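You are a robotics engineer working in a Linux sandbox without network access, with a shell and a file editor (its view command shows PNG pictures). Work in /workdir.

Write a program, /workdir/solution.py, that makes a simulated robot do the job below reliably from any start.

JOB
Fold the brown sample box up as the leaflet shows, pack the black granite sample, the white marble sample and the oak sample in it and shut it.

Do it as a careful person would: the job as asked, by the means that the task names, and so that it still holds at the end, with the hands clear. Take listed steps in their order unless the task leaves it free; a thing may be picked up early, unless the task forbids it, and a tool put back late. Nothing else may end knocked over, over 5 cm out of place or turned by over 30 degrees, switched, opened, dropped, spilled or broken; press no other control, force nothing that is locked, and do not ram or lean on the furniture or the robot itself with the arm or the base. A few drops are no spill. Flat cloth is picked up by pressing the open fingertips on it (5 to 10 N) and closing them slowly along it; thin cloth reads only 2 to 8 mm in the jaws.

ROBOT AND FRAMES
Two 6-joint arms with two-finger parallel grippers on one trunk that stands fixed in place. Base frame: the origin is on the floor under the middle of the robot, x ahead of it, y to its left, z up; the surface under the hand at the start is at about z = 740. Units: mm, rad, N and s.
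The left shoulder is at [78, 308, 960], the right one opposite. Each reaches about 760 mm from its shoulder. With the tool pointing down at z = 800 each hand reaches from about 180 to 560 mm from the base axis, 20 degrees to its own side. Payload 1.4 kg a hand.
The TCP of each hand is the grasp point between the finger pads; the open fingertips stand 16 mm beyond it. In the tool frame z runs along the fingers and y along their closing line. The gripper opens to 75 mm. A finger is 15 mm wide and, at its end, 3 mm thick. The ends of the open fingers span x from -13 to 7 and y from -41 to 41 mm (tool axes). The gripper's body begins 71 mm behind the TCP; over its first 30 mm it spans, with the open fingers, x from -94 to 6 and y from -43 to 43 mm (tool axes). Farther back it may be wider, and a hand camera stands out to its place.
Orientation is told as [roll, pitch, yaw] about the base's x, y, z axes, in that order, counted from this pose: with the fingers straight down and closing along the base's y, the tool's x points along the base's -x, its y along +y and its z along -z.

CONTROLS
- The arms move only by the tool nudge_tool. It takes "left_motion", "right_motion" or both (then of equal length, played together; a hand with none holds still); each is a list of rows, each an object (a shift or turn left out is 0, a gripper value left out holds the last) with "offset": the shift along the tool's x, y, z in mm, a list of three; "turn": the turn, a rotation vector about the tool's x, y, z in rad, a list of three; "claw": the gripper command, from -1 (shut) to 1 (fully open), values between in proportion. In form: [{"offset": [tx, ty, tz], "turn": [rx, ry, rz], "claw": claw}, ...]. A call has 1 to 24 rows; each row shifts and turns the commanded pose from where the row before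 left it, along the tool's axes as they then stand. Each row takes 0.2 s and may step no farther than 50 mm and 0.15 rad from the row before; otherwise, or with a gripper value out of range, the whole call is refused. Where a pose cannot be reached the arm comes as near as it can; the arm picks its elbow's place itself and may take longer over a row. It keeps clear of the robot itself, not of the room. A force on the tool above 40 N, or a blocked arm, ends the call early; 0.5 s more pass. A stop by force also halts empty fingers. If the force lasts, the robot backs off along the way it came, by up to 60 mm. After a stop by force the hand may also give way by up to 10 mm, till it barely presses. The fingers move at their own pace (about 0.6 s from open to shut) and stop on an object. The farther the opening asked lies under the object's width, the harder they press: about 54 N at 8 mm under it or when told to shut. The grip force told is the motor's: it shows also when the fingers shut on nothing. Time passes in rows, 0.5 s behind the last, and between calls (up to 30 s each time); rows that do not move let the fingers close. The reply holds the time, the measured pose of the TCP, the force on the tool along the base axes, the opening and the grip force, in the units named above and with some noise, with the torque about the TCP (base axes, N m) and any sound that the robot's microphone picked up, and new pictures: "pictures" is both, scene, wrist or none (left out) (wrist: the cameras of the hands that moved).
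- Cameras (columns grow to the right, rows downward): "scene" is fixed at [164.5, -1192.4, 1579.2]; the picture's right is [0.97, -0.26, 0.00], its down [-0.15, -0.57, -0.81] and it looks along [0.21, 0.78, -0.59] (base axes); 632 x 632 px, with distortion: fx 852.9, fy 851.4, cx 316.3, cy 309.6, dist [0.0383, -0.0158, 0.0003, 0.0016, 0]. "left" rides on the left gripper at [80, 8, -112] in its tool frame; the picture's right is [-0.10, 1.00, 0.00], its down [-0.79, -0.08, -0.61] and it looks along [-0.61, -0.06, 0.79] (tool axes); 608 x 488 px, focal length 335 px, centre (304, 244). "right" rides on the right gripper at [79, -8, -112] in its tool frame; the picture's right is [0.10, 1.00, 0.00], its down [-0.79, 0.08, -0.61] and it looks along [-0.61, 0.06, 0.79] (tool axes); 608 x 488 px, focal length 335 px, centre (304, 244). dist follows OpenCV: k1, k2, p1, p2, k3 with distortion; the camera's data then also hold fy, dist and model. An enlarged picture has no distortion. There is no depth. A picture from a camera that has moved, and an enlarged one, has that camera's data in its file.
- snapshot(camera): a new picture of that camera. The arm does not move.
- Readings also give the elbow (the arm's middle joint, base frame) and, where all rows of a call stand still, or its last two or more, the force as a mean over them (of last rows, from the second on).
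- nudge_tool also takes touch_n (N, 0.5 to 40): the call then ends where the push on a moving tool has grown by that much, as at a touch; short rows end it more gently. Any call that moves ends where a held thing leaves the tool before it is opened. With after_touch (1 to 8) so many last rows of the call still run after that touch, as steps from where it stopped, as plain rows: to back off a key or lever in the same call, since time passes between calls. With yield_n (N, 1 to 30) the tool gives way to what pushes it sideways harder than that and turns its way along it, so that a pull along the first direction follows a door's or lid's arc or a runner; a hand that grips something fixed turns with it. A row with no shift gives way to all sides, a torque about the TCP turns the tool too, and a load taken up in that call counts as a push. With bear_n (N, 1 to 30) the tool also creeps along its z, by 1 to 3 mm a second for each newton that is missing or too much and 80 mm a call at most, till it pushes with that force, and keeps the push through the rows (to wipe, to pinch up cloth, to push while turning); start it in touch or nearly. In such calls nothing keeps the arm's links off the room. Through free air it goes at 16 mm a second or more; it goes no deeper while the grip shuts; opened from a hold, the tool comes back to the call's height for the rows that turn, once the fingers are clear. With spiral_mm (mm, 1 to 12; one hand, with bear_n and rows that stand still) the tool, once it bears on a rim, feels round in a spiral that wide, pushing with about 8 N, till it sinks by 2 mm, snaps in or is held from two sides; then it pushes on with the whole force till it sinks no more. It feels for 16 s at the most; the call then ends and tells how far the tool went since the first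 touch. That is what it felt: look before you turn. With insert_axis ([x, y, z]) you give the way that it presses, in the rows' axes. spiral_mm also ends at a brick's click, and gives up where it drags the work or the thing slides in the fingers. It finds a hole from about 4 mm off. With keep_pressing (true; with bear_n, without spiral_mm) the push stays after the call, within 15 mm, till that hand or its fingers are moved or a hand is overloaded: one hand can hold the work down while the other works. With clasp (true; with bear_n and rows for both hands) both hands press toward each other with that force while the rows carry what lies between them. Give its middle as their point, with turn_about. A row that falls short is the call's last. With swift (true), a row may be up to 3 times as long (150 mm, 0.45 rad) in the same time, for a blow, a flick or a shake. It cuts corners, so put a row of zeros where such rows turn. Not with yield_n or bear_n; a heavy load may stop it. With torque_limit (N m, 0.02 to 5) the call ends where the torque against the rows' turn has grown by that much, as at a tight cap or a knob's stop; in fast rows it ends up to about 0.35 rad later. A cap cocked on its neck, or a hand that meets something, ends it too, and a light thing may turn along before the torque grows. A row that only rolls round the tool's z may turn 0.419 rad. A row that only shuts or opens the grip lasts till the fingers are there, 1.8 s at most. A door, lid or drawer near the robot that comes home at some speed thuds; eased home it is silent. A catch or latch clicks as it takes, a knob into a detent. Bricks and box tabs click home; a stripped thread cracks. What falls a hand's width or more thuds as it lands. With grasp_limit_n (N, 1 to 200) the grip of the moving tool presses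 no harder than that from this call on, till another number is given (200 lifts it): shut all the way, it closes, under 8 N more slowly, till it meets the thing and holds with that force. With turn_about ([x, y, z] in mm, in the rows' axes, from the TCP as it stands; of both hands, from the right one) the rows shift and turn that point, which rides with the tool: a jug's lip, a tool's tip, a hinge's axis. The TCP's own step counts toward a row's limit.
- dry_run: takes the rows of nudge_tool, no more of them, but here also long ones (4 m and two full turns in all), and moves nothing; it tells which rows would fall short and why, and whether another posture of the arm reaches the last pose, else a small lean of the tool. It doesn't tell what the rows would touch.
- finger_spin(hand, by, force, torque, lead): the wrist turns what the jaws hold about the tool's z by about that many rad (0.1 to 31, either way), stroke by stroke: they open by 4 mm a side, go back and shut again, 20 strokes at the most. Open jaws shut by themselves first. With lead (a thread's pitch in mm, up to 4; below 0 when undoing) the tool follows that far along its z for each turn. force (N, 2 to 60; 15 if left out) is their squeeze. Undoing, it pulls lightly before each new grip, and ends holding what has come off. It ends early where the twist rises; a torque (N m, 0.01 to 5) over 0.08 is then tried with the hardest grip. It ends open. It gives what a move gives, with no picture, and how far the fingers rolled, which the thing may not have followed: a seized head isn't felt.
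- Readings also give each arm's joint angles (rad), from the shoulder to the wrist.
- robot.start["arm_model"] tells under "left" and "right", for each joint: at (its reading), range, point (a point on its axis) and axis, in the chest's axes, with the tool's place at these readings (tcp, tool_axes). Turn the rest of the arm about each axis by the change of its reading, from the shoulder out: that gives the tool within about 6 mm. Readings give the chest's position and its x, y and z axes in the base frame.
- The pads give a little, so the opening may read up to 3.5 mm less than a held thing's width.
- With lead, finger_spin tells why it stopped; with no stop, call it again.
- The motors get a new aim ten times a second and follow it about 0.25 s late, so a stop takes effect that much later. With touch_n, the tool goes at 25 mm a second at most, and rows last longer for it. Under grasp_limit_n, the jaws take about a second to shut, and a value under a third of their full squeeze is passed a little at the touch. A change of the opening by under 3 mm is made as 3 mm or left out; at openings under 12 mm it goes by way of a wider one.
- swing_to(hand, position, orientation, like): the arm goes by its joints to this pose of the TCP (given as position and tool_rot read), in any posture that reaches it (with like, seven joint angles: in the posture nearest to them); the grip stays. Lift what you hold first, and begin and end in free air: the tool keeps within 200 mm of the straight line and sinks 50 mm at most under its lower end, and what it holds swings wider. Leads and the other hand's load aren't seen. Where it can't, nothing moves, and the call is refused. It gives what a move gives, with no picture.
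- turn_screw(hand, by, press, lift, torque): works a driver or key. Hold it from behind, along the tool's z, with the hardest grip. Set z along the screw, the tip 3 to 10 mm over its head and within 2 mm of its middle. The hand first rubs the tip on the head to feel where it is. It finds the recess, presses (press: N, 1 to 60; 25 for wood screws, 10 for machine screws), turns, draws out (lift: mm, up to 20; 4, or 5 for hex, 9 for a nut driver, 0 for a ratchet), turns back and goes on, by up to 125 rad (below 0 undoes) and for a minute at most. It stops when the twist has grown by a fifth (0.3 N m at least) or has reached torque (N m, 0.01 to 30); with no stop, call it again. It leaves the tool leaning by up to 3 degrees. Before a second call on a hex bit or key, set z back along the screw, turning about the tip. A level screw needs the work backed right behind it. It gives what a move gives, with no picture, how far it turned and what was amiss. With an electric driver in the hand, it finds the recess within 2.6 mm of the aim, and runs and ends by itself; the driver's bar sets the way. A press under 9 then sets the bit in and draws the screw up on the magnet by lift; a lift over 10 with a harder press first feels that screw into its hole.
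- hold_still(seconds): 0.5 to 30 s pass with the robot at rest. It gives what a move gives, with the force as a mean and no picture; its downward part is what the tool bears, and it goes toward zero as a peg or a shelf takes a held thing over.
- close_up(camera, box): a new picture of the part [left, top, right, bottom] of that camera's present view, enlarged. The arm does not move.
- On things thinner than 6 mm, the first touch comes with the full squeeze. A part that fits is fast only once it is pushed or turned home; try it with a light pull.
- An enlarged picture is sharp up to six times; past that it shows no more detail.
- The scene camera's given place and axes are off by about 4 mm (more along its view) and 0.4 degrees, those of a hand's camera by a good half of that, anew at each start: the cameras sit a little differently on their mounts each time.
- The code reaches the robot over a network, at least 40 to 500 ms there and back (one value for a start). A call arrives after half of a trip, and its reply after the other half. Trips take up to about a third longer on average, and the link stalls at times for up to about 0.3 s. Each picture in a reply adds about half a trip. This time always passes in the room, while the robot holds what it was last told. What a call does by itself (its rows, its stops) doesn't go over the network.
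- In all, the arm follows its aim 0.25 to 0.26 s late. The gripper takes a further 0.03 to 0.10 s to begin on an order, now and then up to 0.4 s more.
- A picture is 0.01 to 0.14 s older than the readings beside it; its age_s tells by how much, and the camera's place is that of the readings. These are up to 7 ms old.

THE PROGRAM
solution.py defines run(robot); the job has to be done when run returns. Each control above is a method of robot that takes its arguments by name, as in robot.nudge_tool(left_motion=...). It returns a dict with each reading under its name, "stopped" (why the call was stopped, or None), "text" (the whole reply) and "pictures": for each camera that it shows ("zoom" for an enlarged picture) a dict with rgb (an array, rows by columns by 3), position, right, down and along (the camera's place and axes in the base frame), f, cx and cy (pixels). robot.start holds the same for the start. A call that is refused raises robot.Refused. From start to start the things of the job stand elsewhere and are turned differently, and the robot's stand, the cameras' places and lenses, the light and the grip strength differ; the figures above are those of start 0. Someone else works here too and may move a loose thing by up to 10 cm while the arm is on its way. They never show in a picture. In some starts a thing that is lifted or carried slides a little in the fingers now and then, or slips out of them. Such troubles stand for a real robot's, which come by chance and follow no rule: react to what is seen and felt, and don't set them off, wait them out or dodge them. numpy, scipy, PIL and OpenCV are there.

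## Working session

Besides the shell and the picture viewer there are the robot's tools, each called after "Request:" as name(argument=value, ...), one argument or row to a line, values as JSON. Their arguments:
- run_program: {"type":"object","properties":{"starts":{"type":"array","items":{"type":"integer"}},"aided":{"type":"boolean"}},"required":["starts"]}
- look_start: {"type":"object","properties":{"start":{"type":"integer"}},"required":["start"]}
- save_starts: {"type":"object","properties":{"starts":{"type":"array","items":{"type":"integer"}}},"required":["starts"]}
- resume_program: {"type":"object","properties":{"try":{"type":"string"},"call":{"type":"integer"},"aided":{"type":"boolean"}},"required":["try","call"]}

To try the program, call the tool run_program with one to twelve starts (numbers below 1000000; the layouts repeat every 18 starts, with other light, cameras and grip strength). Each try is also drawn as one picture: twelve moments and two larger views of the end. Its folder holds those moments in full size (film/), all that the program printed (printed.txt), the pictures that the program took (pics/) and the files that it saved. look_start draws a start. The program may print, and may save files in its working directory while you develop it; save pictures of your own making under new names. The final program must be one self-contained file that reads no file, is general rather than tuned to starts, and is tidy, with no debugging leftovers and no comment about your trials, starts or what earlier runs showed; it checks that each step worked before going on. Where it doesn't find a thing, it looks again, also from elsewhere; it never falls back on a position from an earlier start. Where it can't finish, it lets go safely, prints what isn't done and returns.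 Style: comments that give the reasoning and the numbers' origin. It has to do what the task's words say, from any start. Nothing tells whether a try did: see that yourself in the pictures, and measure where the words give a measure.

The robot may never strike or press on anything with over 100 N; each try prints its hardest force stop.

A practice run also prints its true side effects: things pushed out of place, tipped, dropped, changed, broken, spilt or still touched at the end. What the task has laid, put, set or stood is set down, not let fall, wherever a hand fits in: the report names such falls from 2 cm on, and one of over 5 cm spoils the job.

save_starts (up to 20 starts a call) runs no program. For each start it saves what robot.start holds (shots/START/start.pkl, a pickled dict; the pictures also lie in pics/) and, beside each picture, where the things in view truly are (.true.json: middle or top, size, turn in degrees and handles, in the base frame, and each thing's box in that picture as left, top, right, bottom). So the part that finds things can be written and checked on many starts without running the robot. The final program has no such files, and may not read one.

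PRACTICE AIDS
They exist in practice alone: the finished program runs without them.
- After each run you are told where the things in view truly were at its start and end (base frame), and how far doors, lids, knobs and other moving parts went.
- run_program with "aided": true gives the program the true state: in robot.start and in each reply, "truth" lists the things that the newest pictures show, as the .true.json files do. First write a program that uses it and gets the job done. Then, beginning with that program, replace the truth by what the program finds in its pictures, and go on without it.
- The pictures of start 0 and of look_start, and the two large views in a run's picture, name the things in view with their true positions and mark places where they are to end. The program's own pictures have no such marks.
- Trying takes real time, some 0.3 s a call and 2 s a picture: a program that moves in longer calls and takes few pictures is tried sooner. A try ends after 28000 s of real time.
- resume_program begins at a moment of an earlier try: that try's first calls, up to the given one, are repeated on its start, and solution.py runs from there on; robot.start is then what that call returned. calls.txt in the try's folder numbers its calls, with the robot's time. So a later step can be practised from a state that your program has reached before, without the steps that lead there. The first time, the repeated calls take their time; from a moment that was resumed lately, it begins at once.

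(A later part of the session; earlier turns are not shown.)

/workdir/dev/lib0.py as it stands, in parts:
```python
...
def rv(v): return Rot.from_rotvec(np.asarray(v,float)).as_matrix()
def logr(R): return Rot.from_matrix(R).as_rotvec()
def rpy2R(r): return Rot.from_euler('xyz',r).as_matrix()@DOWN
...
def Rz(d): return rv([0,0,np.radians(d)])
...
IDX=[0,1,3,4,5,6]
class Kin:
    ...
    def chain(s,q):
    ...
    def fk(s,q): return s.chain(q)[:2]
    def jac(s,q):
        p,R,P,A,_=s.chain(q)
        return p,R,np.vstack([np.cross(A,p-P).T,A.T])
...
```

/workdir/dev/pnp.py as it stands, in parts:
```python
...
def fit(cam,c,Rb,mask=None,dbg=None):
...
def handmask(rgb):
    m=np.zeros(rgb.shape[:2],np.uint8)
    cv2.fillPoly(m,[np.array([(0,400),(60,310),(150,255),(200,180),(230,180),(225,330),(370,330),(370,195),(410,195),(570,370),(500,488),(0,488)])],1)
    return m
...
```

Request:
run_program(
  starts=[4,16],
  aided=true,
)

```text
start 4: the program ran to its end; ended at 228 s after 104 calls; force stops 0; side effects: none; picture: runs/005_start4/film.png
truly, at the start (base frame, mm): brown sample box middle [430.0, -36.0, 741.0], turned 163.0 degrees; black granite sample middle [463.0, 298.0, 762.0], turned -109.0 degrees; brown sample box inside top [429.0, -37.0, 743.0], turned 163.0 degrees; white marble sample middle [541.0, 266.0, 762.0], turned -116.0 degrees; oak sample middle [620.0, 235.0, 762.0], turned -110.0 degrees; brown sample box right side middle [320.0, -2.0, 741.0], turned to 0.0 degrees (shut 90.0, open 0.0); brown sample box right back ear middle [289.0, -103.0, 741.0], turned to 0.0 degrees (shut 90.0, open 0.0); brown sample box right front ear middle [351.0, 100.0, 741.0], turned to -0.0 degrees (shut 90.0, open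 0.0); brown sample box back wall middle [399.0, -137.0, 741.0], turned to -0.0 degrees (shut 90.0, open 0.0); brown sample box right lid wing middle [269.0, -205.0, 741.0], turned to 0.0 degrees (shut 90.0, open 0.0); brown sample box front wall middle [460.0, 65.0, 741.0], turned to -0.0 degrees (shut 90.0, open 0.0); brown sample box wall top middle [468.0, 91.0, 741.0], turned to -0.0 degrees (shut 90.0, open 0.0); brown sample box inner wall middle [476.0, 116.0, 741.0], turned to 0.0 degrees (shut 90.0, open 0.0); brown sample box lid middle [370.0, -232.0, 741.0], turned to 0.0 degrees (shut 90.0, open 0.0); sample board middle [541.0, 266.0, 746.0], turned -112.0 degrees; brown sample box left side middle [540.0, -69.0, 741.0], turned to 0.0 degrees (shut 90.0, open 0.0)
truly, at the end (base frame, mm): brown sample box middle [430.0, -36.0, 741.0], turned 163.0 degrees; black granite sample middle [463.0, 298.0, 762.0], turned -109.0 degrees; brown sample box inside top [429.0, -37.0, 743.0], turned 163.0 degrees; white marble sample middle [541.0, 266.0, 762.0], turned -116.0 degrees; oak sample middle [620.0, 235.0, 762.0], turned -110.0 degrees; brown sample box lid flap middle [343.0, -324.0, 741.0], turned to 0.0 degrees (shut 90.0, open 0.0); green plug middle [456.0, 578.0, 758.0], turned -172.0 degrees; blue plug middle [492.0, 619.0, 758.0], turned 180.0 degrees; brown sample box right lid wing middle [269.0, -205.0, 741.0], turned to 0.0 degrees (shut 90.0, open 0.0); brown sample box lid middle [370.0, -232.0, 741.0], turned to 0.0 degrees (shut 90.0, open 0.0); brown sample box left lid wing middle [470.0, -266.0, 741.0], turned to 0.0 degrees (shut 90.0, open 0.0); sample board middle [541.0, 266.0, 746.0], turned -112.0 degrees; brown sample box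 back wall middle [399.0, -137.0, 741.0], turned to -0.0 degrees (shut 90.0, open 0.0)
truly, parts that move: brown sample box right side turns from 90 (shut) to 0 (open) degrees: 0 at the start, 0 to 0 on the way, 0 at the end; brown sample box right back ear turns from 90 (shut) to 0 (open) degrees: 0 at the start, 0 to 0 on the way, 0 at the end; brown sample box right front ear turns from 90 (shut) to 0 (open) degrees: -0 at the start, -0 to -0 on the way, -0 at the end; brown sample box back wall turns from 90 (shut) to 0 (open) degrees: -0 at the start, -0 to -0 on the way, -0 at the end; brown sample box right lid wing turns from 90 (shut) to 0 (open) degrees: 0 at the start, 0 to 0 on the way, 0 at the end; brown sample box front wall turns from 90 (shut) to 0 (open) degrees: -0 at the start, -0 to -0 on the way, -0 at the end; brown sample box wall top turns from 90 (shut) to 0 (open) degrees: -0 at the start, -0 to -0 on the way, -0 at the end; brown sample box inner wall turns from 90 (shut) to 0 (open) degrees: 0 at the start, 0 to 0 on the way, 0 at the end
left 4.0 [-0.1  1.3 -1.2  0.9  0.8  0.3] None
right 8.0 [ 0.1  1.3 -0.6  0.8  0.9  0.7] None
right 11.3 [ 0.3 -1.4  1.  -0.7 -0.8 -0.6] None
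right 16.1 [ 0.6  0.7 -0.6  0.6  0.9  1. ] None
right 19.6 [-0.3 -1.2  0.8 -0.6 -1.3 -0.7] None
right 23.1 [-0.3  1.5 -0.8 -1.   0.8 -0.7] None
right 26.2 [-0.5  1.5  1.   0.6 -0.9 -0.6] None
right 29.8 [ 0.5 -1.   1.1 -0.8 -0.9  0.5] None
right 34.8 [ 0.1  1.2 -0.3  0.5  1.1 -0.8] None
right 38.1 [ 0.5  1.  -0.3  0.5  0.2 -0.5] None
right 44.2 [-0.4  1.2 -0.8  1.  -0.8  0.7] None
right 49.2 [ 0.6  1.1 -0.8  1.1 -0.6 -0.5] None
right 52.7 [-0.2 -1.1  1.  -0.8  1.1 -0.6] None
right 57.4 [-0.5  1.5 -0.9  1.  -1.2  0.8] None
right 61.5 [ 0.3  1.4  1.  -0.7  1.1 -0.6] None
right 64.8 [-0.4  0.6 -0.9  1.5 -1.1  0.7] None
right 69.1 [ 0.2 -1.   0.9 -0.6 -0.9 -0.9] None
right 72.2 [-0.  -1.2  0.9 -0.8  1.2  0.8] None
right 77.0 [ 0.3 -1.5  1.5 -1.2 -1.1  0.6] None
right 81.0 [-0.2  1.3 -0.7  1.1  1.   1. ] None
right 84.3 [-0.4  1.4  0.9  0.6 -0.9 -0.8] None
right 90.0 [ 0.3 -1.3 -0.3  0.6  1.3 -0.7] None
right 94.1 [-0.  -1.6  1.1 -0.7 -1.1 -0.2] None
right 98.3 [ 0.4  1.  -0.6  0.8  1.3  1. ] None
right 101.8 [-0.2  0.  -0.9  1.4 -0.9 -1. ] None
right 108.4 [-0.1  0.9 -0.8 -0.6  1.   0.4] None
left 117.5 [-0.2 -0.9  0.3  0.6 -1.1 -1. ] None
left 121.1 [ 0.2  2.2 -1.1  0.7 -0.8  1. ] None
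left 124.9 [-0.2 -1.2  0.6 -0.4  0.9  0.8] None
left 127.9 [-0.3 -1.3  0.9  0.7  0.7 -0.5] None
left 131.2 [-0.1  1.8 -0.5  0.2  1.   0.5] None
left 134.5 [-0.4 -1.1  1.1  0.6 -0.9 -0.7] None
left 140.9 [ 0.1 -1.1  0.5 -0.3 -0.9 -0.6] None
left 144.9 [ 0.2  1.5 -0.5  0.7  1.1  0.5] None
left 150.6 [-0.5 -0.9  0.6 -0.7 -0.9  0.8] None
left 154.5 [-0.4 -0.9  0.3  1.3 -0.8 -0.9] None
left 158.2 [ 0.5  1.4 -0.8  1.2  0.9 -0.8] None
left 162.3 [-0.3 -0.5 -1.1  0.5 -0.8  0.7] None
left 167.0 [-0.3  2.3 -1.5  0.9 -0.9  0.9] None
left 172.6 [ 0.2 -1.2  0.6 -0.2  0.8 -0.8] None
left 176.3 [ 0.4  2.1 -1.3  0.9  1.3 -0.7] None
left 182.8 [-0.5  2.  -1.1 -0.6 -0.7  1. ] None
left 189.7 [ 0.4  2.1 -1.9  1.4 -1.2 -0.7] None
left 196.7 [-0.4  2.1  0.3 -0.1  0.5  0.9] None
left 200.4 [ 0.5 -0.8 -1.4 -0.6 -1.1 -0.7] None
left 203.8 [-0.  -0.4 -0.4  1.4  0.8  1.1] None
left 208.1 [ 0.3  1.7 -1.5  1.4 -1.1 -0.8] None
left 212.4 [ 0.3  0.5  0.3 -0.4  0.8 -0.8] None
left 216.3 [ 0.5  1.9 -1.6  1.2  0.9  0.8] None
left 220.0 [-0.4 -1.   0.6  0.8  1.  -0.7] None
left 228.1 [ 0.5  0.6 -0.2 -0.8 -0.8  0.7] None

start 16: the program ran to its end; ended at 205 s after 103 calls; force stops 0; side effects: none; picture: runs/005_start16/film.png
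truly, at the start (base frame, mm): brown sample box middle [401.0, -45.0, 741.0], turned -164.0 degrees; black granite sample middle [381.0, 309.0, 762.0], turned -100.0 degrees; brown sample box inside top [402.0, -46.0, 743.0], turned -164.0 degrees; white marble sample middle [464.0, 290.0, 762.0], turned -107.0 degrees; oak sample middle [547.0, 270.0, 762.0], turned -101.0 degrees; sample board middle [464.0, 290.0, 746.0], turned -103.0 degrees; brown sample box right front ear middle [261.0, 27.0, 741.0], turned to -0.0 degrees (shut 90.0, open 0.0); brown sample box right side middle [291.0, -76.0, 741.0], turned to 0.0 degrees (shut 90.0, open 0.0); brown sample box inner wall middle [358.0, 108.0, 741.0], turned to 0.0 degrees (shut 90.0, open 0.0); brown sample box front wall middle [373.0, 57.0, 741.0], turned to -0.0 degrees (shut 90.0, open 0.0); brown sample box wall top middle [365.0, 82.0, 741.0], turned to -0.0 degrees (shut 90.0, open 0.0); brown sample box left front ear middle [483.0, 90.0, 741.0], turned to -0.0 degrees (shut 90.0, open 0.0); brown sample box right back ear middle [319.0, -177.0, 741.0], turned to 0.0 degrees (shut 90.0, open 0.0); brown sample box back wall middle [430.0, -146.0, 741.0], turned to -0.0 degrees (shut 90.0, open 0.0); brown sample box left side middle [512.0, -13.0, 741.0], turned to 0.0 degrees (shut 90.0, open 0.0); brown sample box right lid wing middle [357.0, -274.0, 741.0], turned to 0.0 degrees (shut 90.0, open 0.0)
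truly, at the end (base frame, mm): brown sample box middle [401.0, -45.0, 741.0], turned -164.0 degrees; black granite sample middle [381.0, 309.0, 762.0], turned -100.0 degrees; brown sample box inside top [402.0, -46.0, 743.0], turned -164.0 degrees; white marble sample middle [464.0, 290.0, 762.0], turned -107.0 degrees; oak sample middle [547.0, 270.0, 762.0], turned -101.0 degrees; brown sample box right lid wing middle [357.0, -274.0, 741.0], turned to 0.0 degrees (shut 90.0, open 0.0); green plug middle [490.0, 631.0, 758.0], turned -177.0 degrees; sample board middle [464.0, 290.0, 746.0], turned -103.0 degrees; brown sample box lid flap middle [484.0, -334.0, 741.0], turned to 0.0 degrees (shut 90.0, open 0.0); brown sample box right back ear middle [319.0, -177.0, 741.0], turned to 0.0 degrees (shut 90.0, open 0.0); brown sample box lid middle [458.0, -242.0, 741.0], turned to 0.0 degrees (shut 90.0, open 0.0); blue plug middle [530.0, 668.0, 758.0], turned 175.0 degrees; brown sample box inner wall middle [358.0, 108.0, 741.0], turned to 0.0 degrees (shut 90.0, open 0.0); brown sample box back wall middle [430.0, -146.0, 741.0], turned to -0.0 degrees (shut 90.0, open 0.0)
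truly, parts that move: brown sample box right front ear turns from 90 (shut) to 0 (open) degrees: -0 at the start, -0 to -0 on the way, -0 at the end; brown sample box right side turns from 90 (shut) to 0 (open) degrees: 0 at the start, 0 to 0 on the way, 0 at the end; brown sample box inner wall turns from 90 (shut) to 0 (open) degrees: 0 at the start, 0 to 0 on the way, 0 at the end; brown sample box front wall turns from 90 (shut) to 0 (open) degrees: -0 at the start, -0 to -0 on the way, -0 at the end; brown sample box wall top turns from 90 (shut) to 0 (open) degrees: -0 at the start, -0 to -0 on the way, -0 at the end; brown sample box left front ear turns from 90 (shut) to 0 (open) degrees: -0 at the start, -0 to -0 on the way, -0 at the end; brown sample box right back ear turns from 90 (shut) to 0 (open) degrees: 0 at the start, 0 to 0 on the way, 0 at the end; brown sample box back wall turns from 90 (shut) to 0 (open) degrees: -0 at the start, -0 to -0 on the way, -0 at the end
left 3.6 [ 0.2  1.3 -0.7  0.9  0.9  0.7] None
right 6.5 [-0.5 -1.  -1.2  1.2 -0.9  0.7] None
right 10.7 [ 0.3  0.8 -1.   0.8  0.7  0.9] None
right 13.7 [-0.5 -1.1  1.2 -0.6 -1.2 -0.9] None
right 16.7 [-0.   1.5 -0.9 -0.6  0.7 -0.8] None
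right 19.3 [-0.5  1.1  1.5  0.6 -0.8 -1. ] None
right 22.5 [-0.  -1.3  1.7 -1.  -0.8  0.4] None
right 26.9 [ 0.2  1.4 -0.9  0.4  0.9 -0.9] None
right 29.7 [ 0.2  1.3 -0.7  0.6  0.  -0.9] None
right 35.3 [-0.5  1.3 -0.9  1.1 -0.7  0.6] None
right 39.7 [ 0.2  1.2 -0.9  0.7 -1.1 -0.9] None
right 43.1 [-0.3 -1.2  1.3 -0.8  0.9  0.9] None
right 46.5 [ 0.3  1.6  1.4  0.6 -0.5 -0.9] None
right 50.7 [-0.5  1.5 -1.   0.9 -1.2  0.7] None
right 54.3 [ 0.2  1.5  1.2 -0.9  0.8 -0.9] None
right 57.1 [-0.8  0.9 -0.9  0.8 -1.1  0.5] None
right 60.9 [ 0.3 -0.9  1.  -0.5 -0.8 -0.8] None
right 63.4 [-0.4 -1.2  1.1 -0.8  0.7  0.7] None
right 67.6 [ 0.5 -1.1  0.6 -0.3 -0.9  0.8] None
right 71.0 [-0.4  1.8 -1.1  0.8  0.7  0.8] None
right 73.6 [-0.5  1.6  1.   1.  -0.9 -0.9] None
right 78.8 [ 0.2 -0.9 -0.9  0.7  1.  -0.9] None
right 82.2 [-0.4 -1.2  0.8 -0.4 -0.8 -0.5] None
right 86.0 [ 0.2  2.  -1.1  0.7  1.   0.9] None
right 89.0 [-0.1  1.2 -0.6  0.5 -0.8 -0.8] None
right 94.8 [ 0.3  1.  -0.9 -0.6  0.8  1. ] None
left 103.0 [ 0.4 -1.5  1.4  0.5 -0.9 -0.9] None
left 106.0 [ 0.2  1.8 -0.6  0.6 -1.   0.6] None
left 109.4 [-0.2 -1.6  1.1 -0.7  0.9  0.7] None
left 115.0 [-0.2 -1.6  1.3  0.1 -0.6 -0.7] None
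left 120.1 [-0.3  1.1 -0.8  0.5  0.8  0.7] None
left 122.9 [ 0.2  1.6 -0.8  0.8  1.   0.9] None
left 125.8 [-0.2 -1.4  1.2  1.  -1.  -0.6] None
left 131.7 [ 0.1 -1.6  1.1 -1.1 -0.7 -0.9] None
left 135.1 [ 0.2  1.9 -1.   1.2  1.2  0.5] None
left 140.2 [-0.3 -1.4  1.  -0.9 -1.   0.9] None
left 143.6 [-0.3 -1.2  0.8  0.9 -1.1 -0.8] None
left 146.9 [ 0.4  1.9 -1.   0.8  1.  -0.6] None
left 151.4 [-0.2 -1.1  0.7 -0.8 -0.6  0.7] None
left 154.9 [-0.2  2.2 -1.1  1.2 -0.8  0.9] None
left 159.7 [ 0.3 -1.4  0.8 -0.6  0.7 -0.7] None
left 162.9 [ 0.5  2.4 -1.5  1.3  1.1 -0.9] None
left 168.7 [-0.3  2.  -0.8 -0.8 -0.7  0.8] None
left 175.1 [ 0.4  2.2 -1.   1.  -1.  -0.7] None
left 181.6 [-0.4  1.8 -0.1 -0.9  0.6  0.9] None
left 185.4 [ 0.3  0.5 -1.   1.2  1.  -0.8] None
left 188.8 [-0.3 -1.3  0.6 -0.3 -1.3  1. ] None
left 191.6 [-0.2 -1.2  0.9  1.1  0.4  0.8] None
left 195.4 [ 0.4  1.7 -1.1  1.4 -0.7 -0.6] None
left 199.2 [ 0.5 -0.1  0.8 -0.7  0.7 -0.6] None
left 205.2 [ 0.2  1.  -0.5 -0.8  1.   0.8] None
```

```bash
cd /workdir; cat > dev/an1.py <<'EOF'
import sys; sys.path.insert(0,'dev')
from pnp import *
np.set_printoptions(precision=2,suppress=True,linewidth=200)
ALL={}
for run,c,th in (('005_start4',[429.7,-36,743],-17),('005_start16',[401.2,-45,743],16)):
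    st,L=pickle.load(open(f'runs/{run}/log.pkl','rb'))
    for h in ('right','left'):
        k=Kin(st['arm_model'][h]);E=[];T=[];D=[];qp=k.q0;mv=[];G=[]
        for l in L:
            if l['h']!=h: continue
            r=l['r'];q=np.array(r[h+'_joint angles'])[IDX]
            if l['kind']=='move': qm=q;continue
            p,R,J=k.jac(q);J[:3]/=1000
            tau=J.T@np.r_[r[h+'_mean force'],r[h+'_wrist_torque']]
            E.append(q-l['qc']);T.append(tau);mv.append(np.degrees(q-qm));sg=np.sign(l['qc']-qp);qp=l['qc']
            if h in r.get('pictures',{}):
                cam=r['pictures'][h];m=handmask(cam['rgb'])
                if h=='left': m=m[:,::-1].copy()
                x,n,e=fit(cam,np.array(c),Rz(th),m)
                if n>100 and e<0.35: D.append((q,sg,tau,np.array(r[h+'_position']),rpy2R(r[h+'_tool_rot']),cam['position'],x,n,{a:b for a,b in cam.items() if a!='rgb'}))
        E=np.array(E);T=np.array(T)
        print(run,h,len(D),'creep',np.abs(mv).mean(0))
        for j in range(6):
            a=np.polyfit(T[:,j],E[:,j],1);print('  j',j,'kp %.1f'%(1/a[0]),'off deg %.2f'%np.degrees(a[1]),'res deg %.2f'%np.degrees(np.std(np.polyval(a,T[:,j])-E[:,j])),'tau+ %.2f tau- %.2f'%(np.median(T[T[:,j]>0,j]),np.median(T[T[:,j]<0,j])))
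        ALL[run,h]=(st['arm_model'][h],D)
pickle.dump(ALL,open('dev/cal.pkl','wb'))
EOF
python3 dev/an1.py
```

```text
005_start4 right 24 creep [0.05 0.05 0.11 0.72 0.56 0.87]
  j 0 kp 723.9 off deg 0.04 res deg 0.35 tau+ 0.15 tau- -0.33
  j 1 kp -66.1 off deg 0.40 res deg 1.00 tau+ 0.91 tau- -0.39
  j 2 kp 141.5 off deg 0.12 res deg 0.33 tau+ 2.40 tau- -1.87
  j 3 kp -127.3 off deg 0.11 res deg 0.59 tau+ 1.70 tau- -1.18
  j 4 kp 21.4 off deg 0.03 res deg 0.91 tau+ 0.12 tau- -0.17
  j 5 kp 61.0 off deg 0.02 res deg 0.70 tau+ 0.05 tau- -0.13
005_start4 left 24 creep [0.03 0.04 0.15 0.54 0.38 1.17]
  j 0 kp 264.8 off deg 0.00 res deg 0.34 tau+ 0.33 tau- -0.40
  j 1 kp -58.3 off deg 0.84 res deg 1.01 tau+ 1.17 tau- -0.58
  j 2 kp 184.5 off deg -0.47 res deg 0.49 tau+ 2.58 tau- -2.07
  j 3 kp -759.4 off deg 0.45 res deg 0.70 tau+ 1.98 tau- -1.57
  j 4 kp 24.3 off deg -0.03 res deg 0.76 tau+ 0.16 tau- -0.06
  j 5 kp 76.1 off deg -0.00 res deg 0.75 tau+ 0.20 tau- -0.23
005_start16 right 24 creep [0.03 0.06 0.13 0.66 0.56 0.92]
  j 0 kp 247.5 off deg -0.07 res deg 0.34 tau+ 0.18 tau- -0.32
  j 1 kp -107.0 off deg 0.58 res deg 1.11 tau+ 1.19 tau- -0.51
  j 2 kp 126.8 off deg 0.06 res deg 0.46 tau+ 2.50 tau- -1.98
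  j 3 kp -186.2 off deg 0.16 res deg 0.58 tau+ 1.65 tau- -1.35
  j 4 kp 32.2 off deg -0.11 res deg 0.80 tau+ 0.08 tau- -0.07
  j 5 kp 73.8 off deg -0.05 res deg 0.80 tau+ 0.09 tau- -0.08
005_start16 left 21 creep [0.04 0.07 0.12 0.5  0.36 1.1 ]
  j 0 kp 649.2 off deg 0.06 res deg 0.29 tau+ 0.29 tau- -0.42
  j 1 kp -40.4 off deg 0.73 res deg 0.69 tau+ 1.18 tau- -0.66
  j 2 kp 163.6 off deg -0.05 res deg 0.26 tau+ 2.90 tau- -2.33
  j 3 kp -344.8 off deg 0.30 res deg 0.78 tau+ 2.31 tau- -1.62
  j 4 kp 25.1 off deg -0.07 res deg 0.74 tau+ 0.10 tau- -0.07
  j 5 kp 75.3 off deg 0.08 res deg 0.74 tau+ 0.30 tau- -0.23
```

```bash
cd /workdir; cat > dev/an2.py <<'EOF'
import sys; sys.path.insert(0,'dev')
from pnp import *
np.set_printoptions(precision=2,suppress=True,linewidth=200)
for run in ('005_start4','005_start16'):
    st,L=pickle.load(open(f'runs/{run}/log.pkl','rb'))
    for h in ('right','left'):
        k=Kin(st['arm_model'][h]);A=[];B=[];A2=[];B2=[];A3=[]
        for l in L:
            if l['h']!=h or l['kind']=='move': continue
            r=l['r'];q=np.array(r[h+'_joint angles'])[IDX]
            p,R,J=k.jac(q);J[:3]/=1000
            M=np.linalg.inv(J.T)*(q-l['qc'])
            A.append(M[:3]);B.append(r[h+'_mean force']);A2.append(M[3:]);B2.append(r[h+'_wrist_torque'])
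            A3.append(np.linalg.pinv(J[:3].T)*(q-l['qc']))
        for n,a,b in (('F',A,B),('T',A2,B2),('F3',A3,B)):
            a=np.vstack(a);b=np.concatenate(b);x=np.linalg.lstsq(a,b,rcond=None)[0]
            print(run,h,n,x,'res',np.std(a@x-b),np.std(b))
ALL=pickle.load(open('dev/cal.pkl','rb'))
def gtorque(k,q):
    p,R,P,Ax,F=k.chain(q)
    com=[(P[1]+P[2])/2,(P[2]+P[3])/2,(P[3]+P[4])/2,(P[4]+P[5])/2,p+R@[-45,0,-100]];m=[1.5,1.0,.45,.4,.8]
    return np.array([sum(Ax[j]@np.cross((com[i]-P[j])/1000,[0,0,-9.81*m[i]]) for i in range(max(0,j-1),5)) for j in range(6)])
for key,(m,D) in ALL.items():
    k=Kin(m)
    G=[gtorque(k,d[0]) for d in D]
    def res(x,use):
        out=[]
        for d,g in zip(D,G):
            q,sg,tau,p,R,cp,xc=d[:7]
            dq=x[:6].copy()
            if 'g' in use: dq+=x[12:18]*g
            if 'b' in use: dq+=x[18:24]*sg
            if 's' in use: dq+=x[27:33]*np.tanh(g/0.1)
            p0,R0=k.fk(q);p1,R1=k.fk(q+np.radians(dq))
            dR=R1@R0.T;pt=p+p1-p0;Rt=dR@R
            cpos=pt+Rt@(R.T@(cp-p)+x[6:9]);cR=dR@rv(R@np.radians(x[9:12]))
            bR=Rz(x[26]);bc=np.array([415,-40,743])
            obs_p=bR@(cp+xc[:3]-bc)+bc+[x[24],x[25],0];obs_R=bR@rv(xc[3:])
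            # error of the fingertip as the camera sees it
            tipo=obs_p+obs_R@(p-cp);tipm=cpos+cR@(p-cp)
            out.append(np.r_[tipm-tipo,np.degrees(logr(cR@obs_R.T))*3])
        return np.r_[np.concatenate(out),x[:6]/4,x[6:9]/4,x[9:12]/.5,x[12:24]/3,x[24:26]/.6,x[26]/.6,x[27:33]/3]
    for use in ('','g','gb','gs','gbs'):
        r=least_squares(res,np.zeros(33),args=(use,),loss='soft_l1');e=r.fun[:6*len(D)].reshape(-1,6);x=r.x
        print(key,use,'rms',e.std(0),'off',x[:6],'cam',x[6:12],*(['g',x[12:18]] if 'g' in use else []),*(['b',x[18:24]] if 'b' in use else []),*(['s',x[27:33]] if 's' in use else []))
EOF
python3 dev/an2.py
```

```text
005_start4 right F [23.58 43.77 32.12  6.12  9.35  3.96] res 0.9417884991558221 3.685116211645615
005_start4 right T [-3.12  0.84 -1.21  4.01  4.61  3.54] res 0.03228352409906564 0.08038529439863709
005_start4 right F3 [ 10.44  21.33 180.3   -9.96 -17.44  99.27] res 1.7645601351846787 3.685116211645615
005_start4 left F [ 37.07  57.65  12.9  -13.86  -2.86   4.27] res 2.3402429170939545 4.823352411399113
005_start4 left T [ 4.01  0.88 -0.61  2.49  5.06  3.87] res 0.0356940439059696 0.07801869328757767
005_start4 left F3 [ 41.07  34.92 189.58  51.02  21.91 291.12] res 3.05480350335609 4.823352411399113
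005_start16 right F [34.67 44.79 35.61  3.76 -3.13  4.19] res 0.8230341126628694 3.954017083085673
005_start16 right T [-0.66  0.8  -0.73  3.85  4.3   4.17] res 0.0342218241871337 0.07836053428437897
005_start16 right F3 [ 23.2   28.66 154.93  -6.26 -10.73  97.23] res 2.0955848513852953 3.954017083085673
005_start16 left F [38.9  46.14 23.6   4.04  4.11  3.21] res 1.2285230668336091 5.233228319968009
005_start16 left T [ 4.43  0.7  -0.84  2.77  5.04  4.56] res 0.03583668025928925 0.08460916838083204
005_start16 left F3 [ 13.39  14.25 267.26  16.68   1.3   40.58] res 1.8321325894434517 5.233228319968009
('005_start4', 'right')  rms [0.9  1.08 1.17 0.85 0.72 0.52] off [-0.22 -0.2   0.71 -2.84 -1.03 -0.46] cam [ 2.96  3.47 -0.41 -0.09  0.   -0.11]
('005_start4', 'right') g rms [0.91 1.11 0.98 0.86 0.69 0.51] off [-0.06 -1.5   1.08 -2.9  -0.98 -0.37] cam [ 2.75  3.33  0.9  -0.11  0.03 -0.1 ] g [ 0.    0.09  0.01  0.31  0.43 -0.11]
('005_start4', 'right') gb rms [0.81 0.92 0.95 0.81 0.53 0.42] off [-0.15 -1.04  0.91 -2.8  -0.99 -0.36] cam [ 2.72  3.28  0.83 -0.08  0.01 -0.1 ] g [ 0.    0.06 -0.02  0.27 -0.19  0.11] b [-0.1  -0.02 -0.05 -0.04 -0.14 -0.05]
('005_start4', 'right') gs rms [0.92 1.1  0.98 0.86 0.69 0.51] off [-0.05 -0.98  0.72 -2.9  -0.98 -0.37] cam [ 2.76  3.33  0.91 -0.11  0.03 -0.1 ] g [-0.    0.09  0.    0.32  0.23 -0.07] s [ 0.   -0.54  0.4  -0.    0.04 -0.74]
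('005_start4', 'right') gbs rms [0.8  0.93 0.95 0.78 0.52 0.42] off [-0.16 -0.64  0.55 -2.81 -1.   -0.36] cam [ 2.71  3.29  0.8  -0.08  0.02 -0.1 ] g [-0.    0.06 -0.02  0.24  0.38  0.07] b [-0.1  -0.02 -0.05 -0.05 -0.15 -0.06] s [ 0.   -0.36  0.31  0.03 -0.11  0.74]
('005_start4', 'left')  rms [0.93 1.16 1.79 0.67 0.71 1.07] off [-0.36 -0.1   1.38 -2.03 -1.37 -1.92] cam [-4.61  0.66  1.19 -0.31 -0.02  0.  ]
('005_start4', 'left') g rms [0.89 1.1  1.57 0.62 0.68 1.05] off [-0.35 -1.95  1.6  -2.05 -1.42 -1.98] cam [-4.81  0.64  2.51 -0.31  0.    0.  ] g [ 0.    0.12  0.04  0.07  0.97 -0.19]
('005_start4', 'left') gb rms [0.58 0.76 1.51 0.54 0.58 0.76] off [-0.35 -2.11  1.39 -2.12 -1.37 -1.84] cam [-5.57  0.77  2.92 -0.29  0.02 -0.  ] g [-0.    0.14  0.07  0.21  0.58 -0.06] b [-0.16 -0.07 -0.02 -0.01 -0.07 -0.09]
('005_start4', 'left') gs rms [0.86 1.12 1.57 0.6  0.65 1.03] off [-0.35 -1.25  1.04 -3.49 -1.43 -2.  ] cam [-4.78  0.65  2.55 -0.32 -0.    0.  ] g [-0.    0.12  0.03  0.02  0.32 -0.11] s [-0.   -0.69  0.58  1.5   0.13 -1.23]
('005_start4', 'left') gbs rms [0.56 0.79 1.51 0.52 0.55 0.76] off [-0.35 -1.35  0.92 -3.48 -1.38 -1.86] cam [-5.55  0.78  2.88 -0.3   0.02 -0.  ] g [-0.    0.14  0.06  0.16  0.69 -0.03] b [-0.16 -0.07 -0.03 -0.01 -0.07 -0.09] s [-0.   -0.74  0.51  1.39 -0.02 -0.34]
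('005_start16', 'right')  rms [1.06 1.02 0.91 0.59 0.62 0.58] off [-0.05 -0.38  1.23 -2.57 -1.36 -1.93] cam [-1.25 -0.38 -0.04  0.32 -0.29 -0.02]
('005_start16', 'right') g rms [0.93 0.99 0.76 0.59 0.57 0.58] off [ 0.09 -1.73  1.06 -2.48 -1.29 -1.83] cam [-1.42 -0.66  1.97  0.28 -0.27 -0.  ] g [ 0.    0.09  0.08  0.42  0.75 -0.29]
('005_start16', 'right') gb rms [0.64 0.58 0.7  0.5  0.4  0.29] off [-0.1  -0.92  0.31 -2.25 -1.31 -1.9 ] cam [-1.51 -0.62  1.79  0.33 -0.33 -0.01] g [-0.    0.05  0.1   0.26  0.31  0.01] b [-0.16 -0.02 -0.04 -0.06 -0.12 -0.08]
('005_start16', 'right') gs rms [0.92 0.95 0.76 0.62 0.56 0.53] off [ 0.09 -1.13  0.72 -2.49 -1.3  -1.85] cam [-1.4  -0.64  1.95  0.29 -0.27 -0.  ] g [ 0.    0.09  0.07  0.38 -1.   -0.17] s [-0.   -0.63  0.4   0.04  0.32 -2.14]
('005_start16', 'right') gbs rms [0.6  0.56 0.7  0.49 0.41 0.29] off [-0.1  -0.57  0.23 -2.31 -1.32 -1.92] cam [-1.51 -0.6   1.69  0.33 -0.33 -0.01] g [ 0.    0.05  0.1   0.16 -0.58  0.01] b [-0.16 -0.02 -0.04 -0.07 -0.12 -0.09] s [ 0.   -0.32  0.13  0.11  0.16  0.12]
('005_start16', 'left')  rms [1.17 1.02 1.54 0.66 0.65 0.98] off [-0.91  0.93  0.05  0.65 -0.64  0.34] cam [-0.8   0.71 -2.14 -0.31  0.14 -0.03]
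('005_start16', 'left') g rms [1.09 1.07 1.45 0.53 0.63 0.97] off [-0.91  0.53 -0.91  0.55 -0.64  0.3 ] cam [-0.78  0.72 -1.2  -0.3   0.14 -0.02] g [-0.    0.02  0.18  0.36  0.51  0.01]
('005_start16', 'left') gb rms [0.81 0.78 1.1  0.48 0.55 0.57] off [-0.95  0.43 -1.43  0.59 -0.63  0.31] cam [-1.56  0.59 -1.47 -0.27  0.14 -0.02] g [0.   0.03 0.3  0.04 0.42 0.25] b [-0.15 -0.12 -0.04 -0.11 -0.01 -0.16]
('005_start16', 'left') gs rms [1.03 0.98 1.42 0.5  0.69 0.97] off [-0.92  0.36 -0.54  0.21 -0.63  0.29] cam [-0.78  0.64 -1.12 -0.29  0.16 -0.02] g [ 0.    0.02  0.16  0.25 -1.98  0.01] s [ 0.    0.2  -0.3   0.44  0.49  0.08]
('005_start16', 'left') gbs rms [0.76 0.73 1.08 0.46 0.6  0.52] off [-0.95  0.3  -0.88  0.29 -0.62  0.31] cam [-1.53  0.58 -1.55 -0.26  0.17 -0.03] g [ 0.    0.02  0.28 -0.06 -1.37  0.14] b [-0.15 -0.12 -0.05 -0.11 -0.02 -0.17] s [ 0.    0.17 -0.49  0.34  0.34  1.65]
```

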